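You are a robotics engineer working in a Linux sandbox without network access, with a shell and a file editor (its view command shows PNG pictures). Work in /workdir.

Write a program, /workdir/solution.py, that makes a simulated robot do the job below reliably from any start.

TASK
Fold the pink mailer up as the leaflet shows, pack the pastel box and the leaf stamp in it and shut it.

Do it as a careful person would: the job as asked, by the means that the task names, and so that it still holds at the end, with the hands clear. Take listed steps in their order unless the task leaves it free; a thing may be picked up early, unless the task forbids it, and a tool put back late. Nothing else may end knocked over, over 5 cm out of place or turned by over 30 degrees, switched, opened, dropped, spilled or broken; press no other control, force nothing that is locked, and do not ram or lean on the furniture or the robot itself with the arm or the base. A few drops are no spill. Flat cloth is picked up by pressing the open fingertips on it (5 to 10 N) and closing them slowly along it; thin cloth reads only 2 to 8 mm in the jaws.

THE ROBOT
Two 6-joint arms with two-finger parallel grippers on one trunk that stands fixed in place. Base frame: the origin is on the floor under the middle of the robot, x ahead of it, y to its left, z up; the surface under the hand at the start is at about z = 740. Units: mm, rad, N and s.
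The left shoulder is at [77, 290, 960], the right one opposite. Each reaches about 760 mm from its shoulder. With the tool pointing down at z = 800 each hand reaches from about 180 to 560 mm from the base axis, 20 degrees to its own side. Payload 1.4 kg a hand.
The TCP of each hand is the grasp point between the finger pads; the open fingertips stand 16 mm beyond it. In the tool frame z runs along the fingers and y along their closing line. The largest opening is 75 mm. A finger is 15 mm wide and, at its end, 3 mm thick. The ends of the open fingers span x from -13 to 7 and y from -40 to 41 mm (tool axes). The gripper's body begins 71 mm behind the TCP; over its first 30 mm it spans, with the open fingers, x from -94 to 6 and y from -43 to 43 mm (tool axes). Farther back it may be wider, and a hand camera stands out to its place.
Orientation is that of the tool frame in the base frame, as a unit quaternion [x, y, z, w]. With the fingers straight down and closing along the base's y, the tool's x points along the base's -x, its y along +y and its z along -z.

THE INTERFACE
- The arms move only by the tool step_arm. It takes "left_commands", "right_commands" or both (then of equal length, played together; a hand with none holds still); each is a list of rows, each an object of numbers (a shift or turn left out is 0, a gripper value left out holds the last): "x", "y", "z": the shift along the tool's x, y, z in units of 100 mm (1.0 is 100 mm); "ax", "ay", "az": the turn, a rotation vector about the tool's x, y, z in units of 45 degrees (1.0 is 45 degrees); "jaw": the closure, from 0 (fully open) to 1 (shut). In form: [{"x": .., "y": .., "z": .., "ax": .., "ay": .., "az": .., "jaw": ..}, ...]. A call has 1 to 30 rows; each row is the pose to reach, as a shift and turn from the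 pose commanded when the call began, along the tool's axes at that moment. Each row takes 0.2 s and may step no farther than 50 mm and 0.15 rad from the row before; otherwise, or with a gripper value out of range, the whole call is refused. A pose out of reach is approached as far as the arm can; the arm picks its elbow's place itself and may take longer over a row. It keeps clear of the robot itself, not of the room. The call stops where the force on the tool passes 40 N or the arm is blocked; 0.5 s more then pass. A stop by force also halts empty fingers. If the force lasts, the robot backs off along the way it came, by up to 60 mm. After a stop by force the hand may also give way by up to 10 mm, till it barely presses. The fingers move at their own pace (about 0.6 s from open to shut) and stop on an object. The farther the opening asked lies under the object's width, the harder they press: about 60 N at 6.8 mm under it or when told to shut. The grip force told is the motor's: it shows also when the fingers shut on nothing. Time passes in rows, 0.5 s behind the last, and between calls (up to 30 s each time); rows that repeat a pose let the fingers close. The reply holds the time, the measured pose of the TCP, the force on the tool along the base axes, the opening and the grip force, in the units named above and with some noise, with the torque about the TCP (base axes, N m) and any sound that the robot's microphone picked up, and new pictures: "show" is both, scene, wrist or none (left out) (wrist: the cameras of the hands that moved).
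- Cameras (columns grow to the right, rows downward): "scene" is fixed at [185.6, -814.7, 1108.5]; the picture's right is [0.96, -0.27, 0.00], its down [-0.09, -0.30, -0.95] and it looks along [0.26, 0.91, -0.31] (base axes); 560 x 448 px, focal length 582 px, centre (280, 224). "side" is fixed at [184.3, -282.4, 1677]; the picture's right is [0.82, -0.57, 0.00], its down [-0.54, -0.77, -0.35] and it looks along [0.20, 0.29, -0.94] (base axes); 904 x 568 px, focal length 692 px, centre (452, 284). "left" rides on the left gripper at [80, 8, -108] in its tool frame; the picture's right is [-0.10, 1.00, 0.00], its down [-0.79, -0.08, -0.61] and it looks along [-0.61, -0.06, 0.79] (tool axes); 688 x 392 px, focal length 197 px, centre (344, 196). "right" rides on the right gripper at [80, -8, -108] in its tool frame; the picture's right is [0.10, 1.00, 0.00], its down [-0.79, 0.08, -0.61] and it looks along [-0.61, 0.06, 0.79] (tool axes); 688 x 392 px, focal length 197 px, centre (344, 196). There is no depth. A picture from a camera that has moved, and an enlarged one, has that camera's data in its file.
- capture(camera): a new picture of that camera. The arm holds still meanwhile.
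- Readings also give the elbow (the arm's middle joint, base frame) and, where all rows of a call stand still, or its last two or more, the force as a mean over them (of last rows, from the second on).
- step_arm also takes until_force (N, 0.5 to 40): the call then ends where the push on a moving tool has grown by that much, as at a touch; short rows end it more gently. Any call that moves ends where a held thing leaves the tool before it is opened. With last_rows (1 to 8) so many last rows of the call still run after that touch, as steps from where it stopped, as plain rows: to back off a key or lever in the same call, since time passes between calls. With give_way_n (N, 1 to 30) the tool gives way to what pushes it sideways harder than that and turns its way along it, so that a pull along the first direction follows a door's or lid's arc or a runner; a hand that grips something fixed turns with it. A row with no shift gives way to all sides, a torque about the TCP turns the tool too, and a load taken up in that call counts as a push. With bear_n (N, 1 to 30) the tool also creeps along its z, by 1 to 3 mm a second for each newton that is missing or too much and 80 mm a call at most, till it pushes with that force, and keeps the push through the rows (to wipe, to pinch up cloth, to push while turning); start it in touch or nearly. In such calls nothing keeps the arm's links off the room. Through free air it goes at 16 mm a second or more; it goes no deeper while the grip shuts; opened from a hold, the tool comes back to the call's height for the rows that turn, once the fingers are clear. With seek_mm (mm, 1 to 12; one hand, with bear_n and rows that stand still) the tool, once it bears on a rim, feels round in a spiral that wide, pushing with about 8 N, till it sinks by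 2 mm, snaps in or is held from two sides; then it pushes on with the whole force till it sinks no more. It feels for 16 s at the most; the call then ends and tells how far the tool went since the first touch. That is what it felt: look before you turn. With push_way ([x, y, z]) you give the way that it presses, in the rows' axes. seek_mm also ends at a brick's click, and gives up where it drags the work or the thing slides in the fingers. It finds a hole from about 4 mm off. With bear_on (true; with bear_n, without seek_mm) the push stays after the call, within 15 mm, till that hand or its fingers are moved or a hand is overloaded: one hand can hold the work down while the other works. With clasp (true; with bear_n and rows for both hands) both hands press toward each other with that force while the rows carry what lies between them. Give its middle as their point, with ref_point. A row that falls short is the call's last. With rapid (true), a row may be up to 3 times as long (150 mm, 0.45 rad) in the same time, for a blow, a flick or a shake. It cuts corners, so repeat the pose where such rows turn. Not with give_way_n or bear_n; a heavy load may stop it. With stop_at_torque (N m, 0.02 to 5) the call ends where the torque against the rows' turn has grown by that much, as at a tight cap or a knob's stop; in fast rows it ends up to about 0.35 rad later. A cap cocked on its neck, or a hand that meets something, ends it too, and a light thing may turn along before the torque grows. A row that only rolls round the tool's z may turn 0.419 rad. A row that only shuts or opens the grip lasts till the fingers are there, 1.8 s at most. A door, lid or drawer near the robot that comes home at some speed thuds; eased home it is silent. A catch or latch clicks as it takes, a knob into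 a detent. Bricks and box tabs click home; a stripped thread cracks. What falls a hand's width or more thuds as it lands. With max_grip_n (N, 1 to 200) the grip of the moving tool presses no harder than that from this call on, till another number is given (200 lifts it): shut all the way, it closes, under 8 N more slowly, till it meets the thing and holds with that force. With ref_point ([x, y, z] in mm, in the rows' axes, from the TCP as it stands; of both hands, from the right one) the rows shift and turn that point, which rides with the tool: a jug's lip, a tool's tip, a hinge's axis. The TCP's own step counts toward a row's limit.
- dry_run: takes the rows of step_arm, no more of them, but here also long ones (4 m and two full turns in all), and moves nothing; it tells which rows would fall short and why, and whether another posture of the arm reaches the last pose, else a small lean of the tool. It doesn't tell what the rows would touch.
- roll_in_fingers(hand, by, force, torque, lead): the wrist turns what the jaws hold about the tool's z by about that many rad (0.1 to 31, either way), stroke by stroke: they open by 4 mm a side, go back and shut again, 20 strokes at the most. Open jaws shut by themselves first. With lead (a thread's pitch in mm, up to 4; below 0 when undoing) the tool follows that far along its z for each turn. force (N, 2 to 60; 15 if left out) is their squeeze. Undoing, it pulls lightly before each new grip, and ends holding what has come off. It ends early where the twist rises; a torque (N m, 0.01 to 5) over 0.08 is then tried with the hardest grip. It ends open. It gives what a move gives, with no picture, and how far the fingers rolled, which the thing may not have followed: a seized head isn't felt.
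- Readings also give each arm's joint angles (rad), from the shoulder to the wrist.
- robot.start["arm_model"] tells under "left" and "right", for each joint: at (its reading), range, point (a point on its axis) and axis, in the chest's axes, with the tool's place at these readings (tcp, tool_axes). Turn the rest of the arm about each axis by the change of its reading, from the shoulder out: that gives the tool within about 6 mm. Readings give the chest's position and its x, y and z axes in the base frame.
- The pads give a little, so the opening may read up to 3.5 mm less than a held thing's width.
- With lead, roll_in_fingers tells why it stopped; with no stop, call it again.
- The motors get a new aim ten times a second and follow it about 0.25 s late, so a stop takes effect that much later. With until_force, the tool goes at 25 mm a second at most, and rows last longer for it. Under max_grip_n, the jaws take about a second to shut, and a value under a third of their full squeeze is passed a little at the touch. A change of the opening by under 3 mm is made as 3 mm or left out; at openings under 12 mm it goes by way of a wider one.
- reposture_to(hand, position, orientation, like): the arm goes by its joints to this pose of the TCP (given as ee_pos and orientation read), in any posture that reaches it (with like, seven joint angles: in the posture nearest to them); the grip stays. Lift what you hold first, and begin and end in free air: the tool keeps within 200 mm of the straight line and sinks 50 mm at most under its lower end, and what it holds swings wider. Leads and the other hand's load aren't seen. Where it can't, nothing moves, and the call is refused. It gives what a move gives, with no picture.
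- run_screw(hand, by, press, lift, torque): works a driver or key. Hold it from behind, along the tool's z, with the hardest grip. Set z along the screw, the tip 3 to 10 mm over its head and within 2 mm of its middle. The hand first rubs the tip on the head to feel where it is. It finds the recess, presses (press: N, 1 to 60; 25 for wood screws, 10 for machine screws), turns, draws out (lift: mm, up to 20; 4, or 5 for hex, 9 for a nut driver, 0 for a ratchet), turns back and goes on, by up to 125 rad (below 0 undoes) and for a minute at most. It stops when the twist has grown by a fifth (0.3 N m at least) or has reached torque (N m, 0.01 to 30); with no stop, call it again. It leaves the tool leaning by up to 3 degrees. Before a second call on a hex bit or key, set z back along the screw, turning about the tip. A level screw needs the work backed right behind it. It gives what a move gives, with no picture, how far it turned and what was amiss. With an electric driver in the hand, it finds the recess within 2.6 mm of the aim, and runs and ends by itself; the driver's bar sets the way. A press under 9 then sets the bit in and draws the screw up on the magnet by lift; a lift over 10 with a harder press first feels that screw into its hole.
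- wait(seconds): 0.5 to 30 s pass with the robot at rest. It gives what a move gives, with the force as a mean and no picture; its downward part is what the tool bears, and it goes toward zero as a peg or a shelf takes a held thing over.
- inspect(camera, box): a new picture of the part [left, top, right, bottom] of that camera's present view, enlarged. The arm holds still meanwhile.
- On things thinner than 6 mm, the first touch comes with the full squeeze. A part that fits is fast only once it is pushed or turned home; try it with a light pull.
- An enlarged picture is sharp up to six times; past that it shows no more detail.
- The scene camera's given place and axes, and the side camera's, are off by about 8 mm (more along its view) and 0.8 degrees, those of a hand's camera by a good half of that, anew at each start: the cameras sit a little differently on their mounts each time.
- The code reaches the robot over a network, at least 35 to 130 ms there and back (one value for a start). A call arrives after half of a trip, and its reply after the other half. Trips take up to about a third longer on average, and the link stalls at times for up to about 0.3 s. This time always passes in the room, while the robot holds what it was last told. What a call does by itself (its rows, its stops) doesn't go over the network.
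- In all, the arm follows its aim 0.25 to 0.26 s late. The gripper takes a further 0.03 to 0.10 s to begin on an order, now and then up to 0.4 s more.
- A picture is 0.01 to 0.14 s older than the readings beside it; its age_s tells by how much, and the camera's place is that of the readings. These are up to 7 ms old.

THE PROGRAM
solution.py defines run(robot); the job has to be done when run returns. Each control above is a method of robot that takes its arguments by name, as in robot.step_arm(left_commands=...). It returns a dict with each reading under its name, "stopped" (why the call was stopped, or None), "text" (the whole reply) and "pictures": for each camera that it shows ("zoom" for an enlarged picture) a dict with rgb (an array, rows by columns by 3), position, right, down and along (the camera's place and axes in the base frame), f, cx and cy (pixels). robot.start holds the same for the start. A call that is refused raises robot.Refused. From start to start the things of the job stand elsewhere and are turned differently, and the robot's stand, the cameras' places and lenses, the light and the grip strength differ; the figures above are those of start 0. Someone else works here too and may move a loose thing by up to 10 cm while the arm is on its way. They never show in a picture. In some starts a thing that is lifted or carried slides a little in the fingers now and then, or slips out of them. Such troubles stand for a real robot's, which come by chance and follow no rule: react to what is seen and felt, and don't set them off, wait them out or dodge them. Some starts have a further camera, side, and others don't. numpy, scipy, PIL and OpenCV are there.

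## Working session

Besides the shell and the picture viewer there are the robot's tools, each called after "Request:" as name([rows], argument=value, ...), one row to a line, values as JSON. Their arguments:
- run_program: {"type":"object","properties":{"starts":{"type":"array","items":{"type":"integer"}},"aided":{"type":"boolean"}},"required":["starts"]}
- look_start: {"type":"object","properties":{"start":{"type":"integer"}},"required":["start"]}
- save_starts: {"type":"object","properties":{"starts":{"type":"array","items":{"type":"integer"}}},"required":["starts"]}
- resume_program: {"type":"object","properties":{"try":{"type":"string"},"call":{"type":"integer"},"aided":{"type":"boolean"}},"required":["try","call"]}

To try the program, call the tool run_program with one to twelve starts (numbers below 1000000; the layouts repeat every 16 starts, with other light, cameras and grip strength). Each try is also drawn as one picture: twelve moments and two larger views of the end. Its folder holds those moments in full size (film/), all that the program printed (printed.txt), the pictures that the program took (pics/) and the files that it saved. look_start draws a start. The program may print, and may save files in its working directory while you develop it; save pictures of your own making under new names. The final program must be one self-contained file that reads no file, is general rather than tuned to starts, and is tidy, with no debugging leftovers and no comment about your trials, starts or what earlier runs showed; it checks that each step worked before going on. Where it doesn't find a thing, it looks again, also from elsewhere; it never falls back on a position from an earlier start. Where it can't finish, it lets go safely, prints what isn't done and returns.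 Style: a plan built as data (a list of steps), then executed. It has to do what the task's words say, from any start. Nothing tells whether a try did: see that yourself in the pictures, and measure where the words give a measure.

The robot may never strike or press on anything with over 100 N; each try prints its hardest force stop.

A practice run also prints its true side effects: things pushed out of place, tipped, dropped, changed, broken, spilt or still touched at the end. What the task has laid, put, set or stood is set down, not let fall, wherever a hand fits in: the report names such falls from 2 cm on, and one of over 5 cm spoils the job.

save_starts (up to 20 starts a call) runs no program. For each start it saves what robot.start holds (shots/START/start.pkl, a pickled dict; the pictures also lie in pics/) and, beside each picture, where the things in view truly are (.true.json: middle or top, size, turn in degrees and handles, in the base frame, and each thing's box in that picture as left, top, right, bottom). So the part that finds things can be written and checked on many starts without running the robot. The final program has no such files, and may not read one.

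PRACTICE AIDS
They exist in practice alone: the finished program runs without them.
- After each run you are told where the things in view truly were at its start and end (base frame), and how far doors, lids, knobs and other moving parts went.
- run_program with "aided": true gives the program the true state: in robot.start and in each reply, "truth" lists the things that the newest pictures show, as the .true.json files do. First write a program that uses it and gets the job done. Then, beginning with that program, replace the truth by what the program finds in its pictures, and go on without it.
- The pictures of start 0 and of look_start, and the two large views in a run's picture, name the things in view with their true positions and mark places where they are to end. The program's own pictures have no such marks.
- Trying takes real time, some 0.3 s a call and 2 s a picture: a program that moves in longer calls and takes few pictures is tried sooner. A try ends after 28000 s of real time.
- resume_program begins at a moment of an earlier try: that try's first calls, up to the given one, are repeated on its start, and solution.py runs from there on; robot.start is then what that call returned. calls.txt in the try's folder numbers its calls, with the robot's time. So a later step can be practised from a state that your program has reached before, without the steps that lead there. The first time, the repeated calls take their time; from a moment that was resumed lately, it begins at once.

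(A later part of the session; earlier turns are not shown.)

```bash
cd /workdir; ls runs | tail -30; wc -l dev/*.py
```

```text
086_start162
086_start163
087_start164
087_start165
087_start166
087_start167
087_start168
087_start169
087_start170
087_start171
087_start172
087_start173
087_start174
087_start175
088_start165
088_start167
088_start181
088_start183
089_start165
089_start167
089_start176
089_start180
089_start183
089_start184
089_start185
089_start188
089_start190
089_start197
089_start199
089_start215
    74 dev/a_geom.py
   332 dev/b_arm.py
   175 dev/c_pic.py
   134 dev/d_flat.py
   185 dev/e_model.py
   110 dev/f_things.py
   192 dev/h_job.py
   233 dev/i_carry.py
   460 dev/j_fold.py
   114 dev/k_plan.py
   131 dev/z_dev.py
  2140 total
```

```bash
cd /workdir; tail -60 runs/089_start180/log.txt | cut -c1-220
```

```text
[161] FIND pastel box 508,281,89 err [-18.6  10.6] 2.1
[161] FIND leaf stamp 316,-358,53 err [1.4 6.1] 0.9
[164] LOOK 314,-59,-28 err [-5.3  7.1  1.9] 8s
[164]409s STEP 2 raise the front wall
[166]   raise_front 10  | R -45,47,9 m -1,-1,0 f 0,0,0 w75.0
[171]   raise_front 13  | R -45,46,5 m -1,-2,3 f 0,1,-10 w74.6
[172]   raise_front 14 M317,-65,-30,0 | R -52,46,3 m -6,-2,2 f 1,1,-10 w64.1
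[173]   raise_front 15 F=22 | R -54,44,4 m -7,-4,1 f 1,0,-16 w57.3
[174]   raise_front 17 F=6 | R -54,42,6 m 3,-5,-10 f -1,0,-16 w19.2
[175] TEXT stopped (right hand): the force on the tool passed its limit at 40 N (the readings are from after the stop); the commanded pose is now the measured one
[176]   raise_front 20 M314,-65,-29,0 | R -39,82,57 m 6,34,50 f 1,-2,-18
[177]   let_go 4  | R -40,82,57 m 5,34,50 f 1,-2,-18 w22.0
[182] LOOK 308,-58,-27 err [-5.6  7.   1.7] F=6-1 2s
[182]445s STEP 2 raise the front wall
[184]   raise_front 10  | R -37,82,57 m 6,33,50 f 1,-2,-5 w75.0
[189]   raise_front 13  | R -46,68,5 m -2,20,4 f 1,-3,-8 w75.0
[190]   raise_front 14 F=9 | R -58,69,6 m -6,21,6 f 2,-3,-9 w52.4
[191]   raise_front 15 M319,-70,-29,0 | R -54,49,14 m 6,1,5 f -1,0,-23 w17.8
[192]   raise_front 17  | R -45,47,8 m 6,-1,0 f -1,1,-17
[194]   raise_front 20  | R -39,82,56 m 6,34,49 f 1,-2,-17
[195]   let_go 4  | R -39,82,56 m 6,34,49 f 1,-2,-17 w22.0
[200] LOOK 314,-63,-28 err [-4.9  7.2  1.3] F=10-0 5s
[200]483s STEP 2 raise the front wall
[202]   raise_front 10  | R -38,83,56 m 6,34,49 f 1,-2,-5 w75.0
[207]   raise_front 13  | R -46,66,4 m -3,19,4 f 1,-4,-6 w75.0
[208]   raise_front 14  | R -54,68,5 m -5,19,4 f 2,-4,-8 w57.9
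[209]   raise_front 15 M321,-72,-30,0 | R -54,48,12 m 6,0,4 f -1,0,-23 w24.3
[210]   raise_front 17  | R -48,47,8 m 5,-1,-3 f 0,0,-14
[212]   raise_front 20 M322,-70,-30,0 | R -39,81,56 m 6,33,49 f 1,-2,-17
[213]   let_go 4  | R -40,82,56 m 5,34,49 f 1,-2,-17 w22.0
[218] LOOK 317,-63,-28 err [-5.2  6.9  1.7] F=9-1 2s
[218]527s STEP 2 raise the front wall
[220]   raise_front 10  | R -39,81,57 m 4,33,50 f 1,-3,-6 w75.0
[225]   raise_front 13  | R -47,68,5 m -4,20,4 f 1,-3,-8 w75.0
[226]   raise_front 14 F=11 | R -56,69,5 m -6,20,5 f 2,-3,-9 w55.2
[227]   raise_front 15 M326,-80,-29,0 | R -54,50,13 m 5,1,4 f -1,0,-23 w23.1
[228]   raise_front 17 F=7 | R -50,49,9 m 3,1,-1 f 0,-1,-14
[230]   raise_front 20 M326,-78,-29,0 | R -39,82,55 m 6,34,48 f 1,-2,-17
[231]   let_go 4  | R -40,82,55 m 5,34,48 f 1,-2,-17 w22.0
[236] LOOK 321,-71,-28 err [-4.9  7.   1.5] F=7-1 3s
[236]573s STEP 2 raise the front wall
[238]   raise_front 10  | R -37,82,55 m 6,33,47 f 1,-2,-5 w75.0
[243]   raise_front 13  | R -45,68,5 m -1,20,4 f 1,-3,-7 w75.0
[244]   raise_front 14 F=9 | R -56,68,5 m -6,20,5 f 2,-3,-9 w55.2
[245]   raise_front 15 M327,-82,-29,0 | R -55,51,13 m 5,2,4 f -1,-1,-23 w22.0
[246]   raise_front 17  | R -49,49,8 m 3,1,-2 f 1,-1,-14
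[248]   raise_front 20 M328,-80,-30,0 | R -39,82,55 m 6,34,48 f 1,-2,-17
[249]   let_go 4  | R -40,83,55 m 6,35,48 f 1,-2,-17 w22.0
[254] LOOK 323,-73,-28 err [-5.2  7.2  1.8] F=10-0 2s
[254]621s STEP 2 raise the front wall
[256]   raise_front 10  | R -38,82,56 m 5,33,48 f 1,-2,-5 w75.0
[261]   raise_front 13  | R -55,68,5 m -12,20,5 f 2,-4,-8 w75.0
[262]   raise_front 14  | R -63,69,6 m -10,21,6 f 3,-3,-9 w49.7
[263]   raise_front 15 M330,-90,-32,0 | R -57,51,14 m 5,3,4 f -1,-1,-23 w10.4
[264]   raise_front 17  | R -46,50,9 m 2,2,3 f 0,-1,-16
[266]   raise_front 20  | R -41,81,55 m 5,33,48 f 1,-2,-16
[267]   let_go 4  | R -41,82,54 m 4,34,47 f 1,-2,-17 w22.0
[272] LOOK 326,-82,-31 err [-4.5  7.2  1.3] F=8-1 2s
[272] END FAILED 2 not done
[277] FINAL M331,-89,-32,0 P527,270,749,87,0 L315,-364,749,52,0 rw=0 rbe=0 lo=0 lt=0 lfe=0 li=-0 L=0 ri=0 rt=0 lbe=0 T=-0 ro=0 B=-0 lw=0 F=8 rfe=0
```

```bash
cd /workdir; sed -n 1,140p dev/j_fold.py
```

```text
# ----------------------------------------------------------------------------------------------
# Holding and moving the mailer
# ----------------------------------------------------------------------------------------------
FRONT, BACK, TUCK = -51.6, 51.6, 212.2      # the creases, along u on the flat blank
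INNER, STRIP_END, RIM_HEIGHT = 156.1, 215.7, 66.5
STRIP = ("outer wall", "wall top", "inner wall")
STANDING = 78       # an outer wall stays up this far only with its inner wall's tab caught
TUCKED = 65         # the lid stays down this far only with its tuck flap behind the front wall


def hold_strip(job, name):
    """Press the mailer down by its flat side strip."""
    b, s = job.box, SIDE[name]
    job.go(name, Aim(b.at(-5, s * 160, 80), b.turned(s * 90, 0, -s * 22), 68), Aim(b.at(-5, s * 141, 20)),
           Aim(b.at(-5, s * 141, 6)), Aim(push=-22 * UP), speed=25)


def hold_floor(job, name):
    """Press the mailer down from inside."""
    b, s = job.box, SIDE[name]
    job.go(name, Aim(b.at(-25, s * 190, 120), b.turned(-s * 90, 14, -s * 27), 22), Aim(b.at(-16, s * 48, 100)),
           Aim(b.at(2, s * 33, 20)), Aim(b.at(5, s * 33, 8)), Aim(push=-16 * UP), speed=25)
    job.check(name, 20, "the hand does not get into the mailer")


def hold_rim(job, name, u=12):
    """Press the mailer down with the back of a finger laid on a finished side wall."""
    b, s = job.box, SIDE[name]
    top = b.at(u, s * 82.5, RIM_HEIGHT + 2)
    job.go(name, Aim(top + b.way(0, s * 60, 30), b.turned(0, 0, -s * 70), 0), Aim(top + 9 * UP), speed=20)
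    job.go(name, Aim(top, push=-4 * UP), Aim(), Aim(push=-15 * UP), speed=5)
    job.check(name, 18, "the hand has missed the side wall")


def grip_front(job, name, beside=44, height=42, tilt=42, push=0):
    """Take the front wall by its faces; the outer finger stands it up if it leans outwards."""
    b, s = job.box, SIDE[name]
    R, p = b.turned(-s * 90, 0, -s * tilt), b.at(FRONT, s * beside, height)
    lean = max(61 * math.cos(b.folds["front"] * DEG), 0)
    wide = p - b.way(lean / 2, 0, 0)
    over = wide - R[:, 2] * (80 - height) / -R[2, 2]
    job.go(name, Aim(over + b.way(-10, s * 60, 25), R, 26 + lean), Aim(over), Aim(wide), speed=25)
    job.go(name, Aim(p, gap=26), Aim(gap=CARD, shut=True), Aim(), Aim(), Aim(push=-push * UP),
           speed=8, hold=2, max_grip_n=40)
    if not 1 < job.arms[name].width < 7:
        raise Trouble("the front wall is not in the fingers")
    return job.arms[name].aim


def stands_right(job, within=(10, 15, 5)):
    return (np.abs(job.box.pose - workplaces(job)[0]) < within).all()


def slide_blank(job):
    """Slide the flat blank to its workplace under a fingertip of each hand."""
    start, goal = job.box.pose, workplaces(job)[0]
    boxes = [Mailer(start + t * (goal - start)) for t in np.linspace(0, 1, 6)]
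    tracks = {}
    for name, s in SIDE.items():
        R = attitude(-s * 80, 0, -s * 20)

        def ease(spot):
            points = [b.at(spot[0], s * spot[1], CARD) for b in boxes]
            return min(min(job.arms[name].room(p, R), 0.2, (p[0] - 205) / 200) for p in points) - 2e-4 * abs(spot[0])
        u, v = max([(0, 119), (30, 119), (-30, 119), (0, 185), (82, 108), (-82, 108), (160, 100)], key=ease)
        tracks[name] = [b.at(u, s * v, CARD + tip_depth(R)) for b in boxes]
        job.go(name, Aim(tracks[name][0] + 90 * UP, R, 0), Aim(tracks[name][0] + 8 * UP))
    job.rig.move({n: [Aim(track[0]), Aim(push=-5 * UP)] for n, track in tracks.items()}, speed=5)
    job.rig.move({n: [Aim(p, push=3.6 * unit(p - q) - 5 * UP) for q, p in zip(track, track[1:])]
                  for n, track in tracks.items()}, speed=8, hold=2)
    job.rig.move({n: [Aim(push=ZERO), Aim(track[-1] + 30 * UP)] for n, track in tracks.items()}, speed=10)
    job.box = boxes[-1]


def drag_mailer(job):
    """Draw the mailer to its workplace by the front wall."""
    b = job.box
    name = "right" if 10 < b.folds["left outer wall"] < STANDING else "left"
    held = grip_front(job, name, height=42 if b.folds[name + " front ear"] > 30 else 25)
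    goal = workplaces(job)[0] - (24 * math.cos(b.folds["front"] * DEG), 0, 0)     # the wall will spring back
    boxes = [Mailer(b.pose + t * (goal - b.pose), b.folds) for t in (0.33, 0.67, 1)]
    job.go(name, *[Aim(m.at(*b.local(held.p)), m.axes @ b.axes.T @ held.R) for m in boxes], speed=10, hold=2)
    job.box = boxes[-1]


# ----------------------------------------------------------------------------------------------
# Folding. Card springs back, so each crease is folded well beyond its angle and held there.
# ----------------------------------------------------------------------------------------------
def pushing(box, panel, u, v, under, R, force):
    """Shut fingertips `under` mm off a panel's outer face, pushing it the way it folds."""
    return Aim(box.at(u, v, -under, panel), R, 0.0, box.way(0, 0, force, panel), 0)


def swung(aim, point, axis, angle, share=1.0):
    """An aim swung round an axis through a point; the tool turns by a share of that angle."""
    return Aim(point + rot(axis * angle * DEG) @ (aim.p - point), rot(axis * share * angle * DEG) @ aim.R)


def raise_front(job):
    """One finger pins the floor behind the crease, the other takes the wall's edge, and the hand
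    leans over. Each round leaves the wall higher, till the jaws close on its faces."""
    b = job.box
    name = "right" if b.pose[2] < -15 else "left"
    arm, s, pin = job.arms[name], SIDE[name], b.at(FRONT + 8, 48, CARD)

    def leaning(angle):
        return b.axes @ ry(angle * DEG) @ attitude(-s * 90, 0, -s * 0.8 * max(angle, 0))
    stand_aside(job, OTHER[name])
    job.go(name, Aim(pin + 90 * UP, leaning(0), 75, finger=s), Aim(pin + 6 * UP))
    for _ in range(5):
        job.rig.settle(name)
        job.go(name, Aim(pin, leaning(-4.5)), Aim(push=-13 * UP), speed=5)
        job.go(name, Aim(gap=69, shut=True), hold=6, max_grip_n=7)
        job.go(name, Aim(push=-17 * UP), Aim(pin, leaning(20), arm.width), speed=5, max_grip_n=11)
        upright = arm.width < 22
        job.go(name, Aim(pin, leaning(35 if upright else 42), arm.width), speed=5, max_grip_n=40 if upright else 11)
        job.rig.wait(4)
        if arm.width < 12:
            job.go(name, Aim(push=-4 * UP), Aim(pin + 4 * UP, leaning(0), CARD, ZERO), speed=8)
            break
        job.go(name, Aim(gap=min(arm.width + 30, 75), shut=False), Aim(gap=75, push=ZERO), Aim(),
               speed=8, max_grip_n=15)
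        job.go(name, Aim(pin + b.way(2, 0, 5), leaning(0)), speed=8, max_grip_n=200)


def raise_back(job):
    """Pin the back wall down and swing the floor up by the front wall, which creases the back one."""
    b, axis = job.box, job.box.way(0, 1, 0)
    held = grip_front(job, "left", beside=50, height=8, tilt=35)
    job.go("right", Aim(b.at(85, -70, 70), b.turned(90, -5, 36), 0), Aim(b.at(76, -50, 11), b.turned(90, -17, 36)),
           Aim(b.at(74, -50, 6), push=-16 * UP), speed=25)

    def lifted(*angles):
        return [swung(held, b.at(BACK, 0, CARD / 2), axis, a, 0.12) for a in angles]
    away = [Aim(push=ZERO), Aim(b.at(100, -110, 70), b.turned(70, 0, 45)), Aim(b.at(90, -230, 120), b.turned(0, 8, 55))]
    job.way_back["right"] = away + [Aim(b.at(10, -180, 120), b.turned(0, 8, 25)), Aim(b.at(0, -175, 6))]    # floor down
    job.go("left", *lifted(15, 30, 45, 60, 75, 90, 105), speed=10)
    job.rig.wait(7)
    job.go("left", *lifted(90, 75, 62), speed=10)
    job.go("right", *away)
```

```bash
cd /workdir; cat dev/b_arm.py
```

```text
# ----------------------------------------------------------------------------------------------
# Arms
# ----------------------------------------------------------------------------------------------
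WRIST_TO_TCP = vec(44, 0, 166.8)
TCP_TO_TIP = vec(-1, 0, 16)
TIP_CORNER = vec(5.2, 0, 15.7)      # the corner of the shut fingers that their camera sees
JOINT_LOW = vec(-2.58, -1.53, 0.05, -1.535, 0.04, -2.055)
JOINT_HIGH = vec(3.0, 2.05, 3.05, 1.535, 3.1, 2.055)
PLAY = vec(0.2, 0.08, 0.08, 0.05, 0.1, 0.07) * DEG
FRICTION = vec(0.3, 0.95, 0.8, 0.55, 0.55, 0.5) * DEG
STIFFNESS = vec(80, 80, 80, 11, 10, 10)     # N m per rad
DECK_FRONT, DECK_TOP = 161, 861             # the deck that the arms stand on
# Balls round the left hand, from its tips: x, y, z, radius, and the share of the opening that adds
# to y. The last two are its camera and its wrist.
BULGES = np.array([(x, s * y, z, r, s * share) for s in (-1, 1) for x, y, z, r, share in (
    (6, 10, -30, 8, 0.5), (6, 24, -76, 6, 0.5), (-94, 13, -66, 8, 0.5), (6, 43, -95, 3, 0), (-94, 43, -95, 3, 0))]
    + [(85, 7, -138, 21, 0), (-45, 0, -183, 40, 0)])
LENS = {"left": (vec(79.8, 7.8, -108.3), rot([-0.49557, -0.54752, 1.6019])),
        "right": (vec(79.8, -7.8, -108.3), rot([-0.53341, -0.48375, 1.41611]))}


def forward(side, q):
    """TCP pose at the joint angles q."""
    turn, pitch = rz(-side * q[0]), ry(q[1] + q[2] + q[3])
    wrist = rx(-side * (q[4] - math.pi / 2)) @ rz(-side * q[5])
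    p = (vec(20, 0, 0) + ry(q[1]) @ vec(0, 0, 264) + ry(q[1] + q[2]) @ vec(-60, 0, 245)
         + pitch @ (vec(0, 0, 73.5) + wrist @ WRIST_TO_TCP))
    return vec(60, 300 * side, 960) + turn @ p, turn @ pitch @ wrist


def inverse(side, p, R):
    """Joint angles of a TCP pose. Beyond the arm's length, the elbow comes out overstretched."""
    w = p - R @ WRIST_TO_TCP - vec(60, 300 * side, 960)
    heading = math.atan2(w[1], w[0])
    M = rz(-heading) @ R
    pitch = math.atan2(M[0, 2], M[2, 2]) % (2 * math.pi)
    r, z = math.hypot(w[0], w[1]) - 20 - 73.5 * math.sin(pitch), w[2] - 73.5 * math.cos(pitch)
    fore = math.hypot(60, 245)
    c = (r * r + z * z - 264 ** 2 - fore ** 2) / (2 * 264 * fore)
    bend = math.acos(np.clip(c, -1, 0.99)) - 7 * max(c - 0.99, 0)
    shoulder = math.atan2(r, z) - math.atan2(fore * math.sin(bend), 264 + fore * c)
    elbow = bend + math.atan2(60, 245)
    return vec(-side * heading, shoulder, elbow, pitch - shoulder - elbow,
               math.pi / 2 + side * math.asin(np.clip(M[1, 2], -1, 1)),
               -side * math.atan2(M[1, 0], M[1, 1]))


def strain(side, q, point, force):
    """How far the joints must be commanded beyond q for a point of the tool to push with `force`."""
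    def place(q):
        p, R = forward(side, q)
        return p + R @ point
    if not force.any():
        return np.zeros(6)
    return np.array([(place(q + 1e-3 * e) - place(q)) @ force for e in np.eye(6)]) / STIFFNESS


def tip_depth(R, opening=0.0):
    """How far the lowest point of the fingertips lies under their middle."""
    return 5.0 * abs(R[2, 0]) + (1.5 + opening / 2) * abs(R[2, 1]) + 1 - abs(R[2, 2])


def deck_gaps(side, p, R, opening):
    """How far the parts of a hand stay from the deck, given its TCP pose."""
    parts = p + (TCP_TO_TIP + BULGES[:, :3] + BULGES[:, 4:] * (0, opening, 0)) * (1, side, 1) @ R.T
    outside = parts[:, ::2] - (DECK_FRONT, DECK_TOP)
    return np.hypot(*np.maximum(outside, 0).T) + np.minimum(outside.max(1), 0) - BULGES[:, 3]


def sag(q):
    """How much gravity loads each joint, as a share of the shoulder's full load."""
    upper, fore, hand = math.sin(q[1]), math.sin(q[1] + q[2] - 0.24), math.sin(q[1] + q[2] + q[3])
    return vec(0, 0.8 * upper + 0.45 * fore + 0.12 * hand, 0.45 * fore + 0.12 * hand, 0.24 * hand, 0, 0)


@dataclass
class Aim:
    """A waypoint of a hand. What is left out stays as it was."""
    p: np.ndarray = None        # the end of the working finger's pad
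    R: np.ndarray = None
    gap: float = None           # between the pads
    push: np.ndarray = None     # N, at p
    finger: float = None        # which one works: -1 or 1 along the tool's y, 0 for their middle
    shut: bool = None           # the jaws squeeze what keeps them `gap` apart

    def after(self, last):
        aim = Aim(*(old if new is None else new for old, new in zip(astuple(last), astuple(self))))
        if self.p is None:
            aim.p = last.p + last.R[:, 1] * (aim.finger - last.finger) * last.gap / 2
        return aim

    def middle(self):
        return self.p - self.R[:, 1] * self.finger * self.gap / 2

    def point(self):
        """Where p lies in the tool's frame."""
        return TCP_TO_TIP + vec(0, self.finger * self.gap / 2, 0)

    def towards(self, other, t):
        """The aim a share t of the way to another one."""
        start = Aim(finger=other.finger).after(self)
        p, gap, push, finger = (a + t * (b - a) for a, b in (
            (start.p, other.p), (self.gap, other.gap), (self.push, other.push), (self.finger, other.finger)))
        R = self.R @ rot(t * rotvec(self.R.T @ other.R))
        return Aim(p + R[:, 1] * (finger - other.finger) * gap / 2, R, gap, push, finger, other.shut)


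class Arm:
    """One arm. Poses are those of the middle of the fingertips, as they truly stand.

    `errors` holds what the readings leave out: joint offsets (6), the shift (3) and tilt (2) of
    the arm's foot, the shift (3) and turn (3) of the camera on its mount, and the joints' sag."""

    SPREAD = np.r_[[3.0] * 6, 8, 8, 4, 0.4, 0.4, [4.0] * 3, [0.5] * 3, 0.6]

    def __init__(self, name):
        self.name, self.side = name, SIDE[name]
        self.errors = np.zeros(18)
        self.friction = FRICTION.copy()
        self.droop = np.zeros(6)
        self.way = np.zeros(6)       # the way each joint last moved, -1 to 1
        self.trim = np.zeros(6)      # extra joint command found by settling
        self.q = self.sent = self.aim = self.wanted = None

    def foot(self, errors):
        tilt = rot(vec(errors[9], errors[10], 0) * DEG)
        base = vec(60, 300 * self.side, 919)
        return base - tilt @ base + errors[6:9], tilt

    def tip_at(self, q, way, errors):
        p, R = forward(self.side, q + (errors[:6] + errors[17] * sag(q)) * DEG - PLAY * way)
        shift, tilt = self.foot(errors)
        return shift + tilt @ (p + R @ TCP_TO_TIP), tilt @ R

    def lens_at(self, q, way, errors):
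        p, R = self.tip_at(q, way, errors)
        place, axes = LENS[self.name]
        return p + R @ (place - TCP_TO_TIP + errors[11:14]), R @ rot(errors[14:17] * DEG) @ axes

    def tip(self):
        return self.tip_at(self.q, self.way, self.errors)

    def joints_for(self, p, R):
        shift, tilt = self.foot(self.errors)
        q = inverse(self.side, tilt.T @ (p - R @ TCP_TO_TIP - shift), tilt.T @ R)
        q = q - self.errors[:6] * DEG
        return q - self.errors[17] * sag(q) * DEG

    def margins(self, p, R, opening=0.0, strained=0.0):
        """How far (rad, or mm / 200) a pose is from each joint limit and from the robot's deck, both
        truly and as it is commanded."""
        q = self.joints_for(p, R)
        gaps = np.minimum(deck_gaps(self.side, p - R @ TCP_TO_TIP, R, opening),
                          deck_gaps(self.side, *forward(self.side, q + strained), opening))
        return np.r_[q - JOINT_LOW, JOINT_HIGH - q, q[2] - 0.58, gaps / 200]

    def room(self, p, R):
        return self.margins(p, R).min()

    def eased(self, aim):
        """The aim, with the tool turned as little as it takes to leave the arm room."""
        def lack(turn):
            turned = replace(aim, R=rot(turn) @ aim.R)
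            return 0.03 - self.margins(turned.middle(), turned.R, aim.gap, strained)
        turn, strained = ZERO, strain(self.side, self.joints_for(aim.middle(), aim.R), aim.point(), aim.push)
        for _ in range(14):
            now = lack(turn)
            if now.max() < 0.003:
                return replace(aim, R=rot(turn) @ aim.R)
            slopes = np.array([now - lack(turn + 0.01 * e) for e in np.eye(3)]).T[now > 0] / 0.01
            step = np.linalg.solve(slopes.T @ slopes + 0.02 * np.eye(3), slopes.T @ now[now > 0])
            turn = turn + step * min(1, 0.06 / (np.linalg.norm(step) + 1e-9))
        raise Trouble(f"the {self.name} hand cannot reach {np.round(aim.p)}")

    def read(self, reply):
        q = np.delete(np.array(reply[self.name + "_joint angles"], float), 2)
        self.q, self.width = q, reply[self.name + "_gripper_width"]
        self.force = np.array(reply[self.name + "_ft_force"], float)

    def command(self, aim):
        """The row to send for an aim: it leads each joint by its friction and by the push."""
        eased = self.eased(aim)
        q = self.joints_for(eased.middle(), eased.R)
        step = (q - self.wanted) / (0.12 * DEG)
        way = np.clip(self.way + step, -1, 1)
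        self.trim *= np.exp(-np.abs(step) / 30) * (np.abs(way - self.way) < 0.5)
        self.way, self.wanted, self.aim = way, q, aim
        return self.lead()

    def lead(self):
        aim = self.aim
        q = (self.wanted + self.way * (self.friction + PLAY) + self.droop + self.trim
             + strain(self.side, self.wanted, aim.point(), aim.push))
        p, R = forward(self.side, np.clip(q, JOINT_LOW, JOINT_HIGH))
        p[0] += max(4 - deck_gaps(self.side, p, R, aim.gap).min(), 0)
        return p, R, 0.0 if aim.shut else aim.gap

    def lag(self):
        return self.wanted + self.way * PLAY - self.q

    def learn_friction(self, ways, lags):
        """Correct the lead from how far the joints lagged after moves in free air."""
        for j in range(6):
            A = np.c_[ways[:, j], np.ones(len(ways))]
            more, bias = np.linalg.solve(A.T @ A + np.eye(2), A.T @ lags[:, j])
            self.friction[j] += more
            self.droop[j] += bias

    def correct(self, errors):
        """Take on new errors: the same joint angles now mean another pose."""
        self.errors = errors
        self.aim = Aim(*self.tip_at(self.wanted, np.zeros(6), self.errors), finger=0).after(self.aim)


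class Rig:
    """Both arms and the cameras."""

    def __init__(self, robot):
        self.robot = robot
        self.arms = {name: Arm(name) for name in SIDE}
        self.clicks = 0
        self.take(robot.start)
        for arm in self.arms.values():
            arm.aim, arm.sent = Aim(*arm.tip(), arm.width, ZERO, 0, False), forward(arm.side, arm.q)

    def call(self, control, **arguments):
        try:
            reply = getattr(self.robot, control)(**arguments)
        except self.robot.Refused as refusal:
            raise Trouble(f"{control} was refused: {refusal}")
        self.clicks += sum("click" in line for line in reply.get("text", "").splitlines() if "heard" in line)
        return reply

    def take(self, reply):
        self.reply = reply
        for arm in self.arms.values():
            arm.read(reply)
        return reply

    def anchor(self, name):
        """Aim at where the hand stands, and tell the arm so: this makes the commanded pose known."""
        arm = self.arms[name]
        arm.aim = Aim(*arm.tip(), push=ZERO, finger=0).after(arm.aim)
        arm.wanted = arm.joints_for(arm.aim.middle(), arm.aim.R)
        arm.way, arm.trim = np.zeros(6), np.zeros(6)
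        p, R = arm.lead()[:2]
        with suppress(Trouble):
            self.take(self.call("reposture_to", hand=name, position=p.tolist(),
                                orientation=Rotation.from_matrix(R).as_quat().tolist(),
                                like=np.insert(arm.wanted, 2, 0.0).tolist()))
            arm.sent = p, R

    def move(self, paths, speed=30.0, hold=0, **options):
        """Run each hand through its aims, at `speed` mm a row. Two hands pass theirs together."""
        paths = {n: p if isinstance(p, list) else [p] for n, p in paths.items()}
        rows = {n: [] for n in paths}
        legs = max(len(p) for p in paths.values())
        for leg in range(legs):
            ends = {n: (self.arms[n].aim, (p[leg] if leg < len(p) else Aim()).after(self.arms[n].aim))
                    for n, p in paths.items()}
            count = math.ceil(max(max(np.linalg.norm(b.middle() - a.middle()) / speed,
                                      np.linalg.norm(rotvec(a.R.T @ b.R)) / min(0.1, speed * 0.012),
                                      np.linalg.norm(b.push - a.push) / 4, 1) for a, b in ends.values()))
            shares = list(np.arange(1, count + 1) / count)
            if leg == legs - 1 and speed > 12:
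                shares[-1:] = [1 - 0.45 / count, 1 - 0.15 / count, 1.0]
            for n, (a, b) in ends.items():
                rows[n] += [self.arms[n].command(a.towards(b, t)) for t in shares]
        try:
            return self.play({n: r + r[-1:] * hold for n, r in rows.items()}, **options)
        except Trouble as stop:
            aims = {n: self.arms[n].aim for n in paths}
            pressing = any(np.linalg.norm(aims[n].push) > 8 and np.linalg.norm(self.miss(n)) < 25 for n in paths)
            if not pressing or "passed its limit" not in str(stop) or "other arm" in str(stop):
                raise
        for n in paths:     # a push was stopped for its force: press again, more lightly
            self.anchor(n)
        return self.move({n: replace(aim, push=0.7 * aim.push) for n, aim in aims.items()}, 5, hold, **options)

    def play(self, rows, **options):
        """Send commanded TCP poses, halving steps that are too long for one row."""
        k, last = 0, {n: self.arms[n].sent for n in rows}
        while k < len(next(iter(rows.values()))):
            turns = {n: rotvec(last[n][1].T @ rows[n][k][1]) for n in rows}
            if any(np.linalg.norm(rows[n][k][0] - last[n][0]) > 48
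                   or np.linalg.norm(turns[n]) > 0.145 for n in rows):
                for n in rows:
                    rows[n].insert(k, ((last[n][0] + rows[n][k][0]) / 2,
                                       last[n][1] @ rot(turns[n] / 2), rows[n][k][2]))
            else:
                last, k = {n: rows[n][k] for n in rows}, k + 1
        size = math.ceil(k / math.ceil(k / 30))
        for first in range(0, k, size):
            commands = {}
            for n in rows:
                (p0, R0), part = self.arms[n].sent, rows[n][first:first + size]
                commands[n + "_commands"] = [
                    dict(zip(("x", "y", "z", "ax", "ay", "az", "jaw"),
                             map(float, (*(R0.T @ (p - p0) / 100), *(rotvec(R0.T @ R) / (45 * DEG)),
                                         np.clip(1 - opening / 75, 0, 1)))))
                    for p, R, opening in part]
                self.arms[n].sent = part[-1][:2]
            reply = self.take(self.call("step_arm", **commands, **options))
            if reply["stopped"] or "out of reach" in reply["text"]:
                for n in rows:
                    self.arms[n].sent = forward(SIDE[n], self.arms[n].q)
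                raise Trouble(reply["stopped"] or "a pose is out of reach")
        return self.reply

    def wait(self, seconds):
        self.take(self.call("wait", seconds=seconds))

    def miss(self, name):
        arm = self.arms[name]
        return arm.tip()[0] - arm.aim.middle()

    def settle(self, *names, within=0.8):
        """In free air, take out what is left between the wanted and the measured joint angles."""
        for _ in range(4):
            late = [self.arms[n] for n in names if np.linalg.norm(self.miss(n)) > within]
            if not late:
                return
            for arm in late:
                lag = arm.lag()
                off = np.abs(lag) > 0.07 * DEG
                back = off & (lag * arm.way < 0)
                arm.trim = np.where(back, -np.sign(lag) * 0.15 * arm.friction,
                                    arm.trim + off * np.clip(lag, -DEG, DEG))
                arm.way = np.where(back, np.sign(lag), arm.way)
            self.play({arm.name: [arm.lead()] for arm in late})
```

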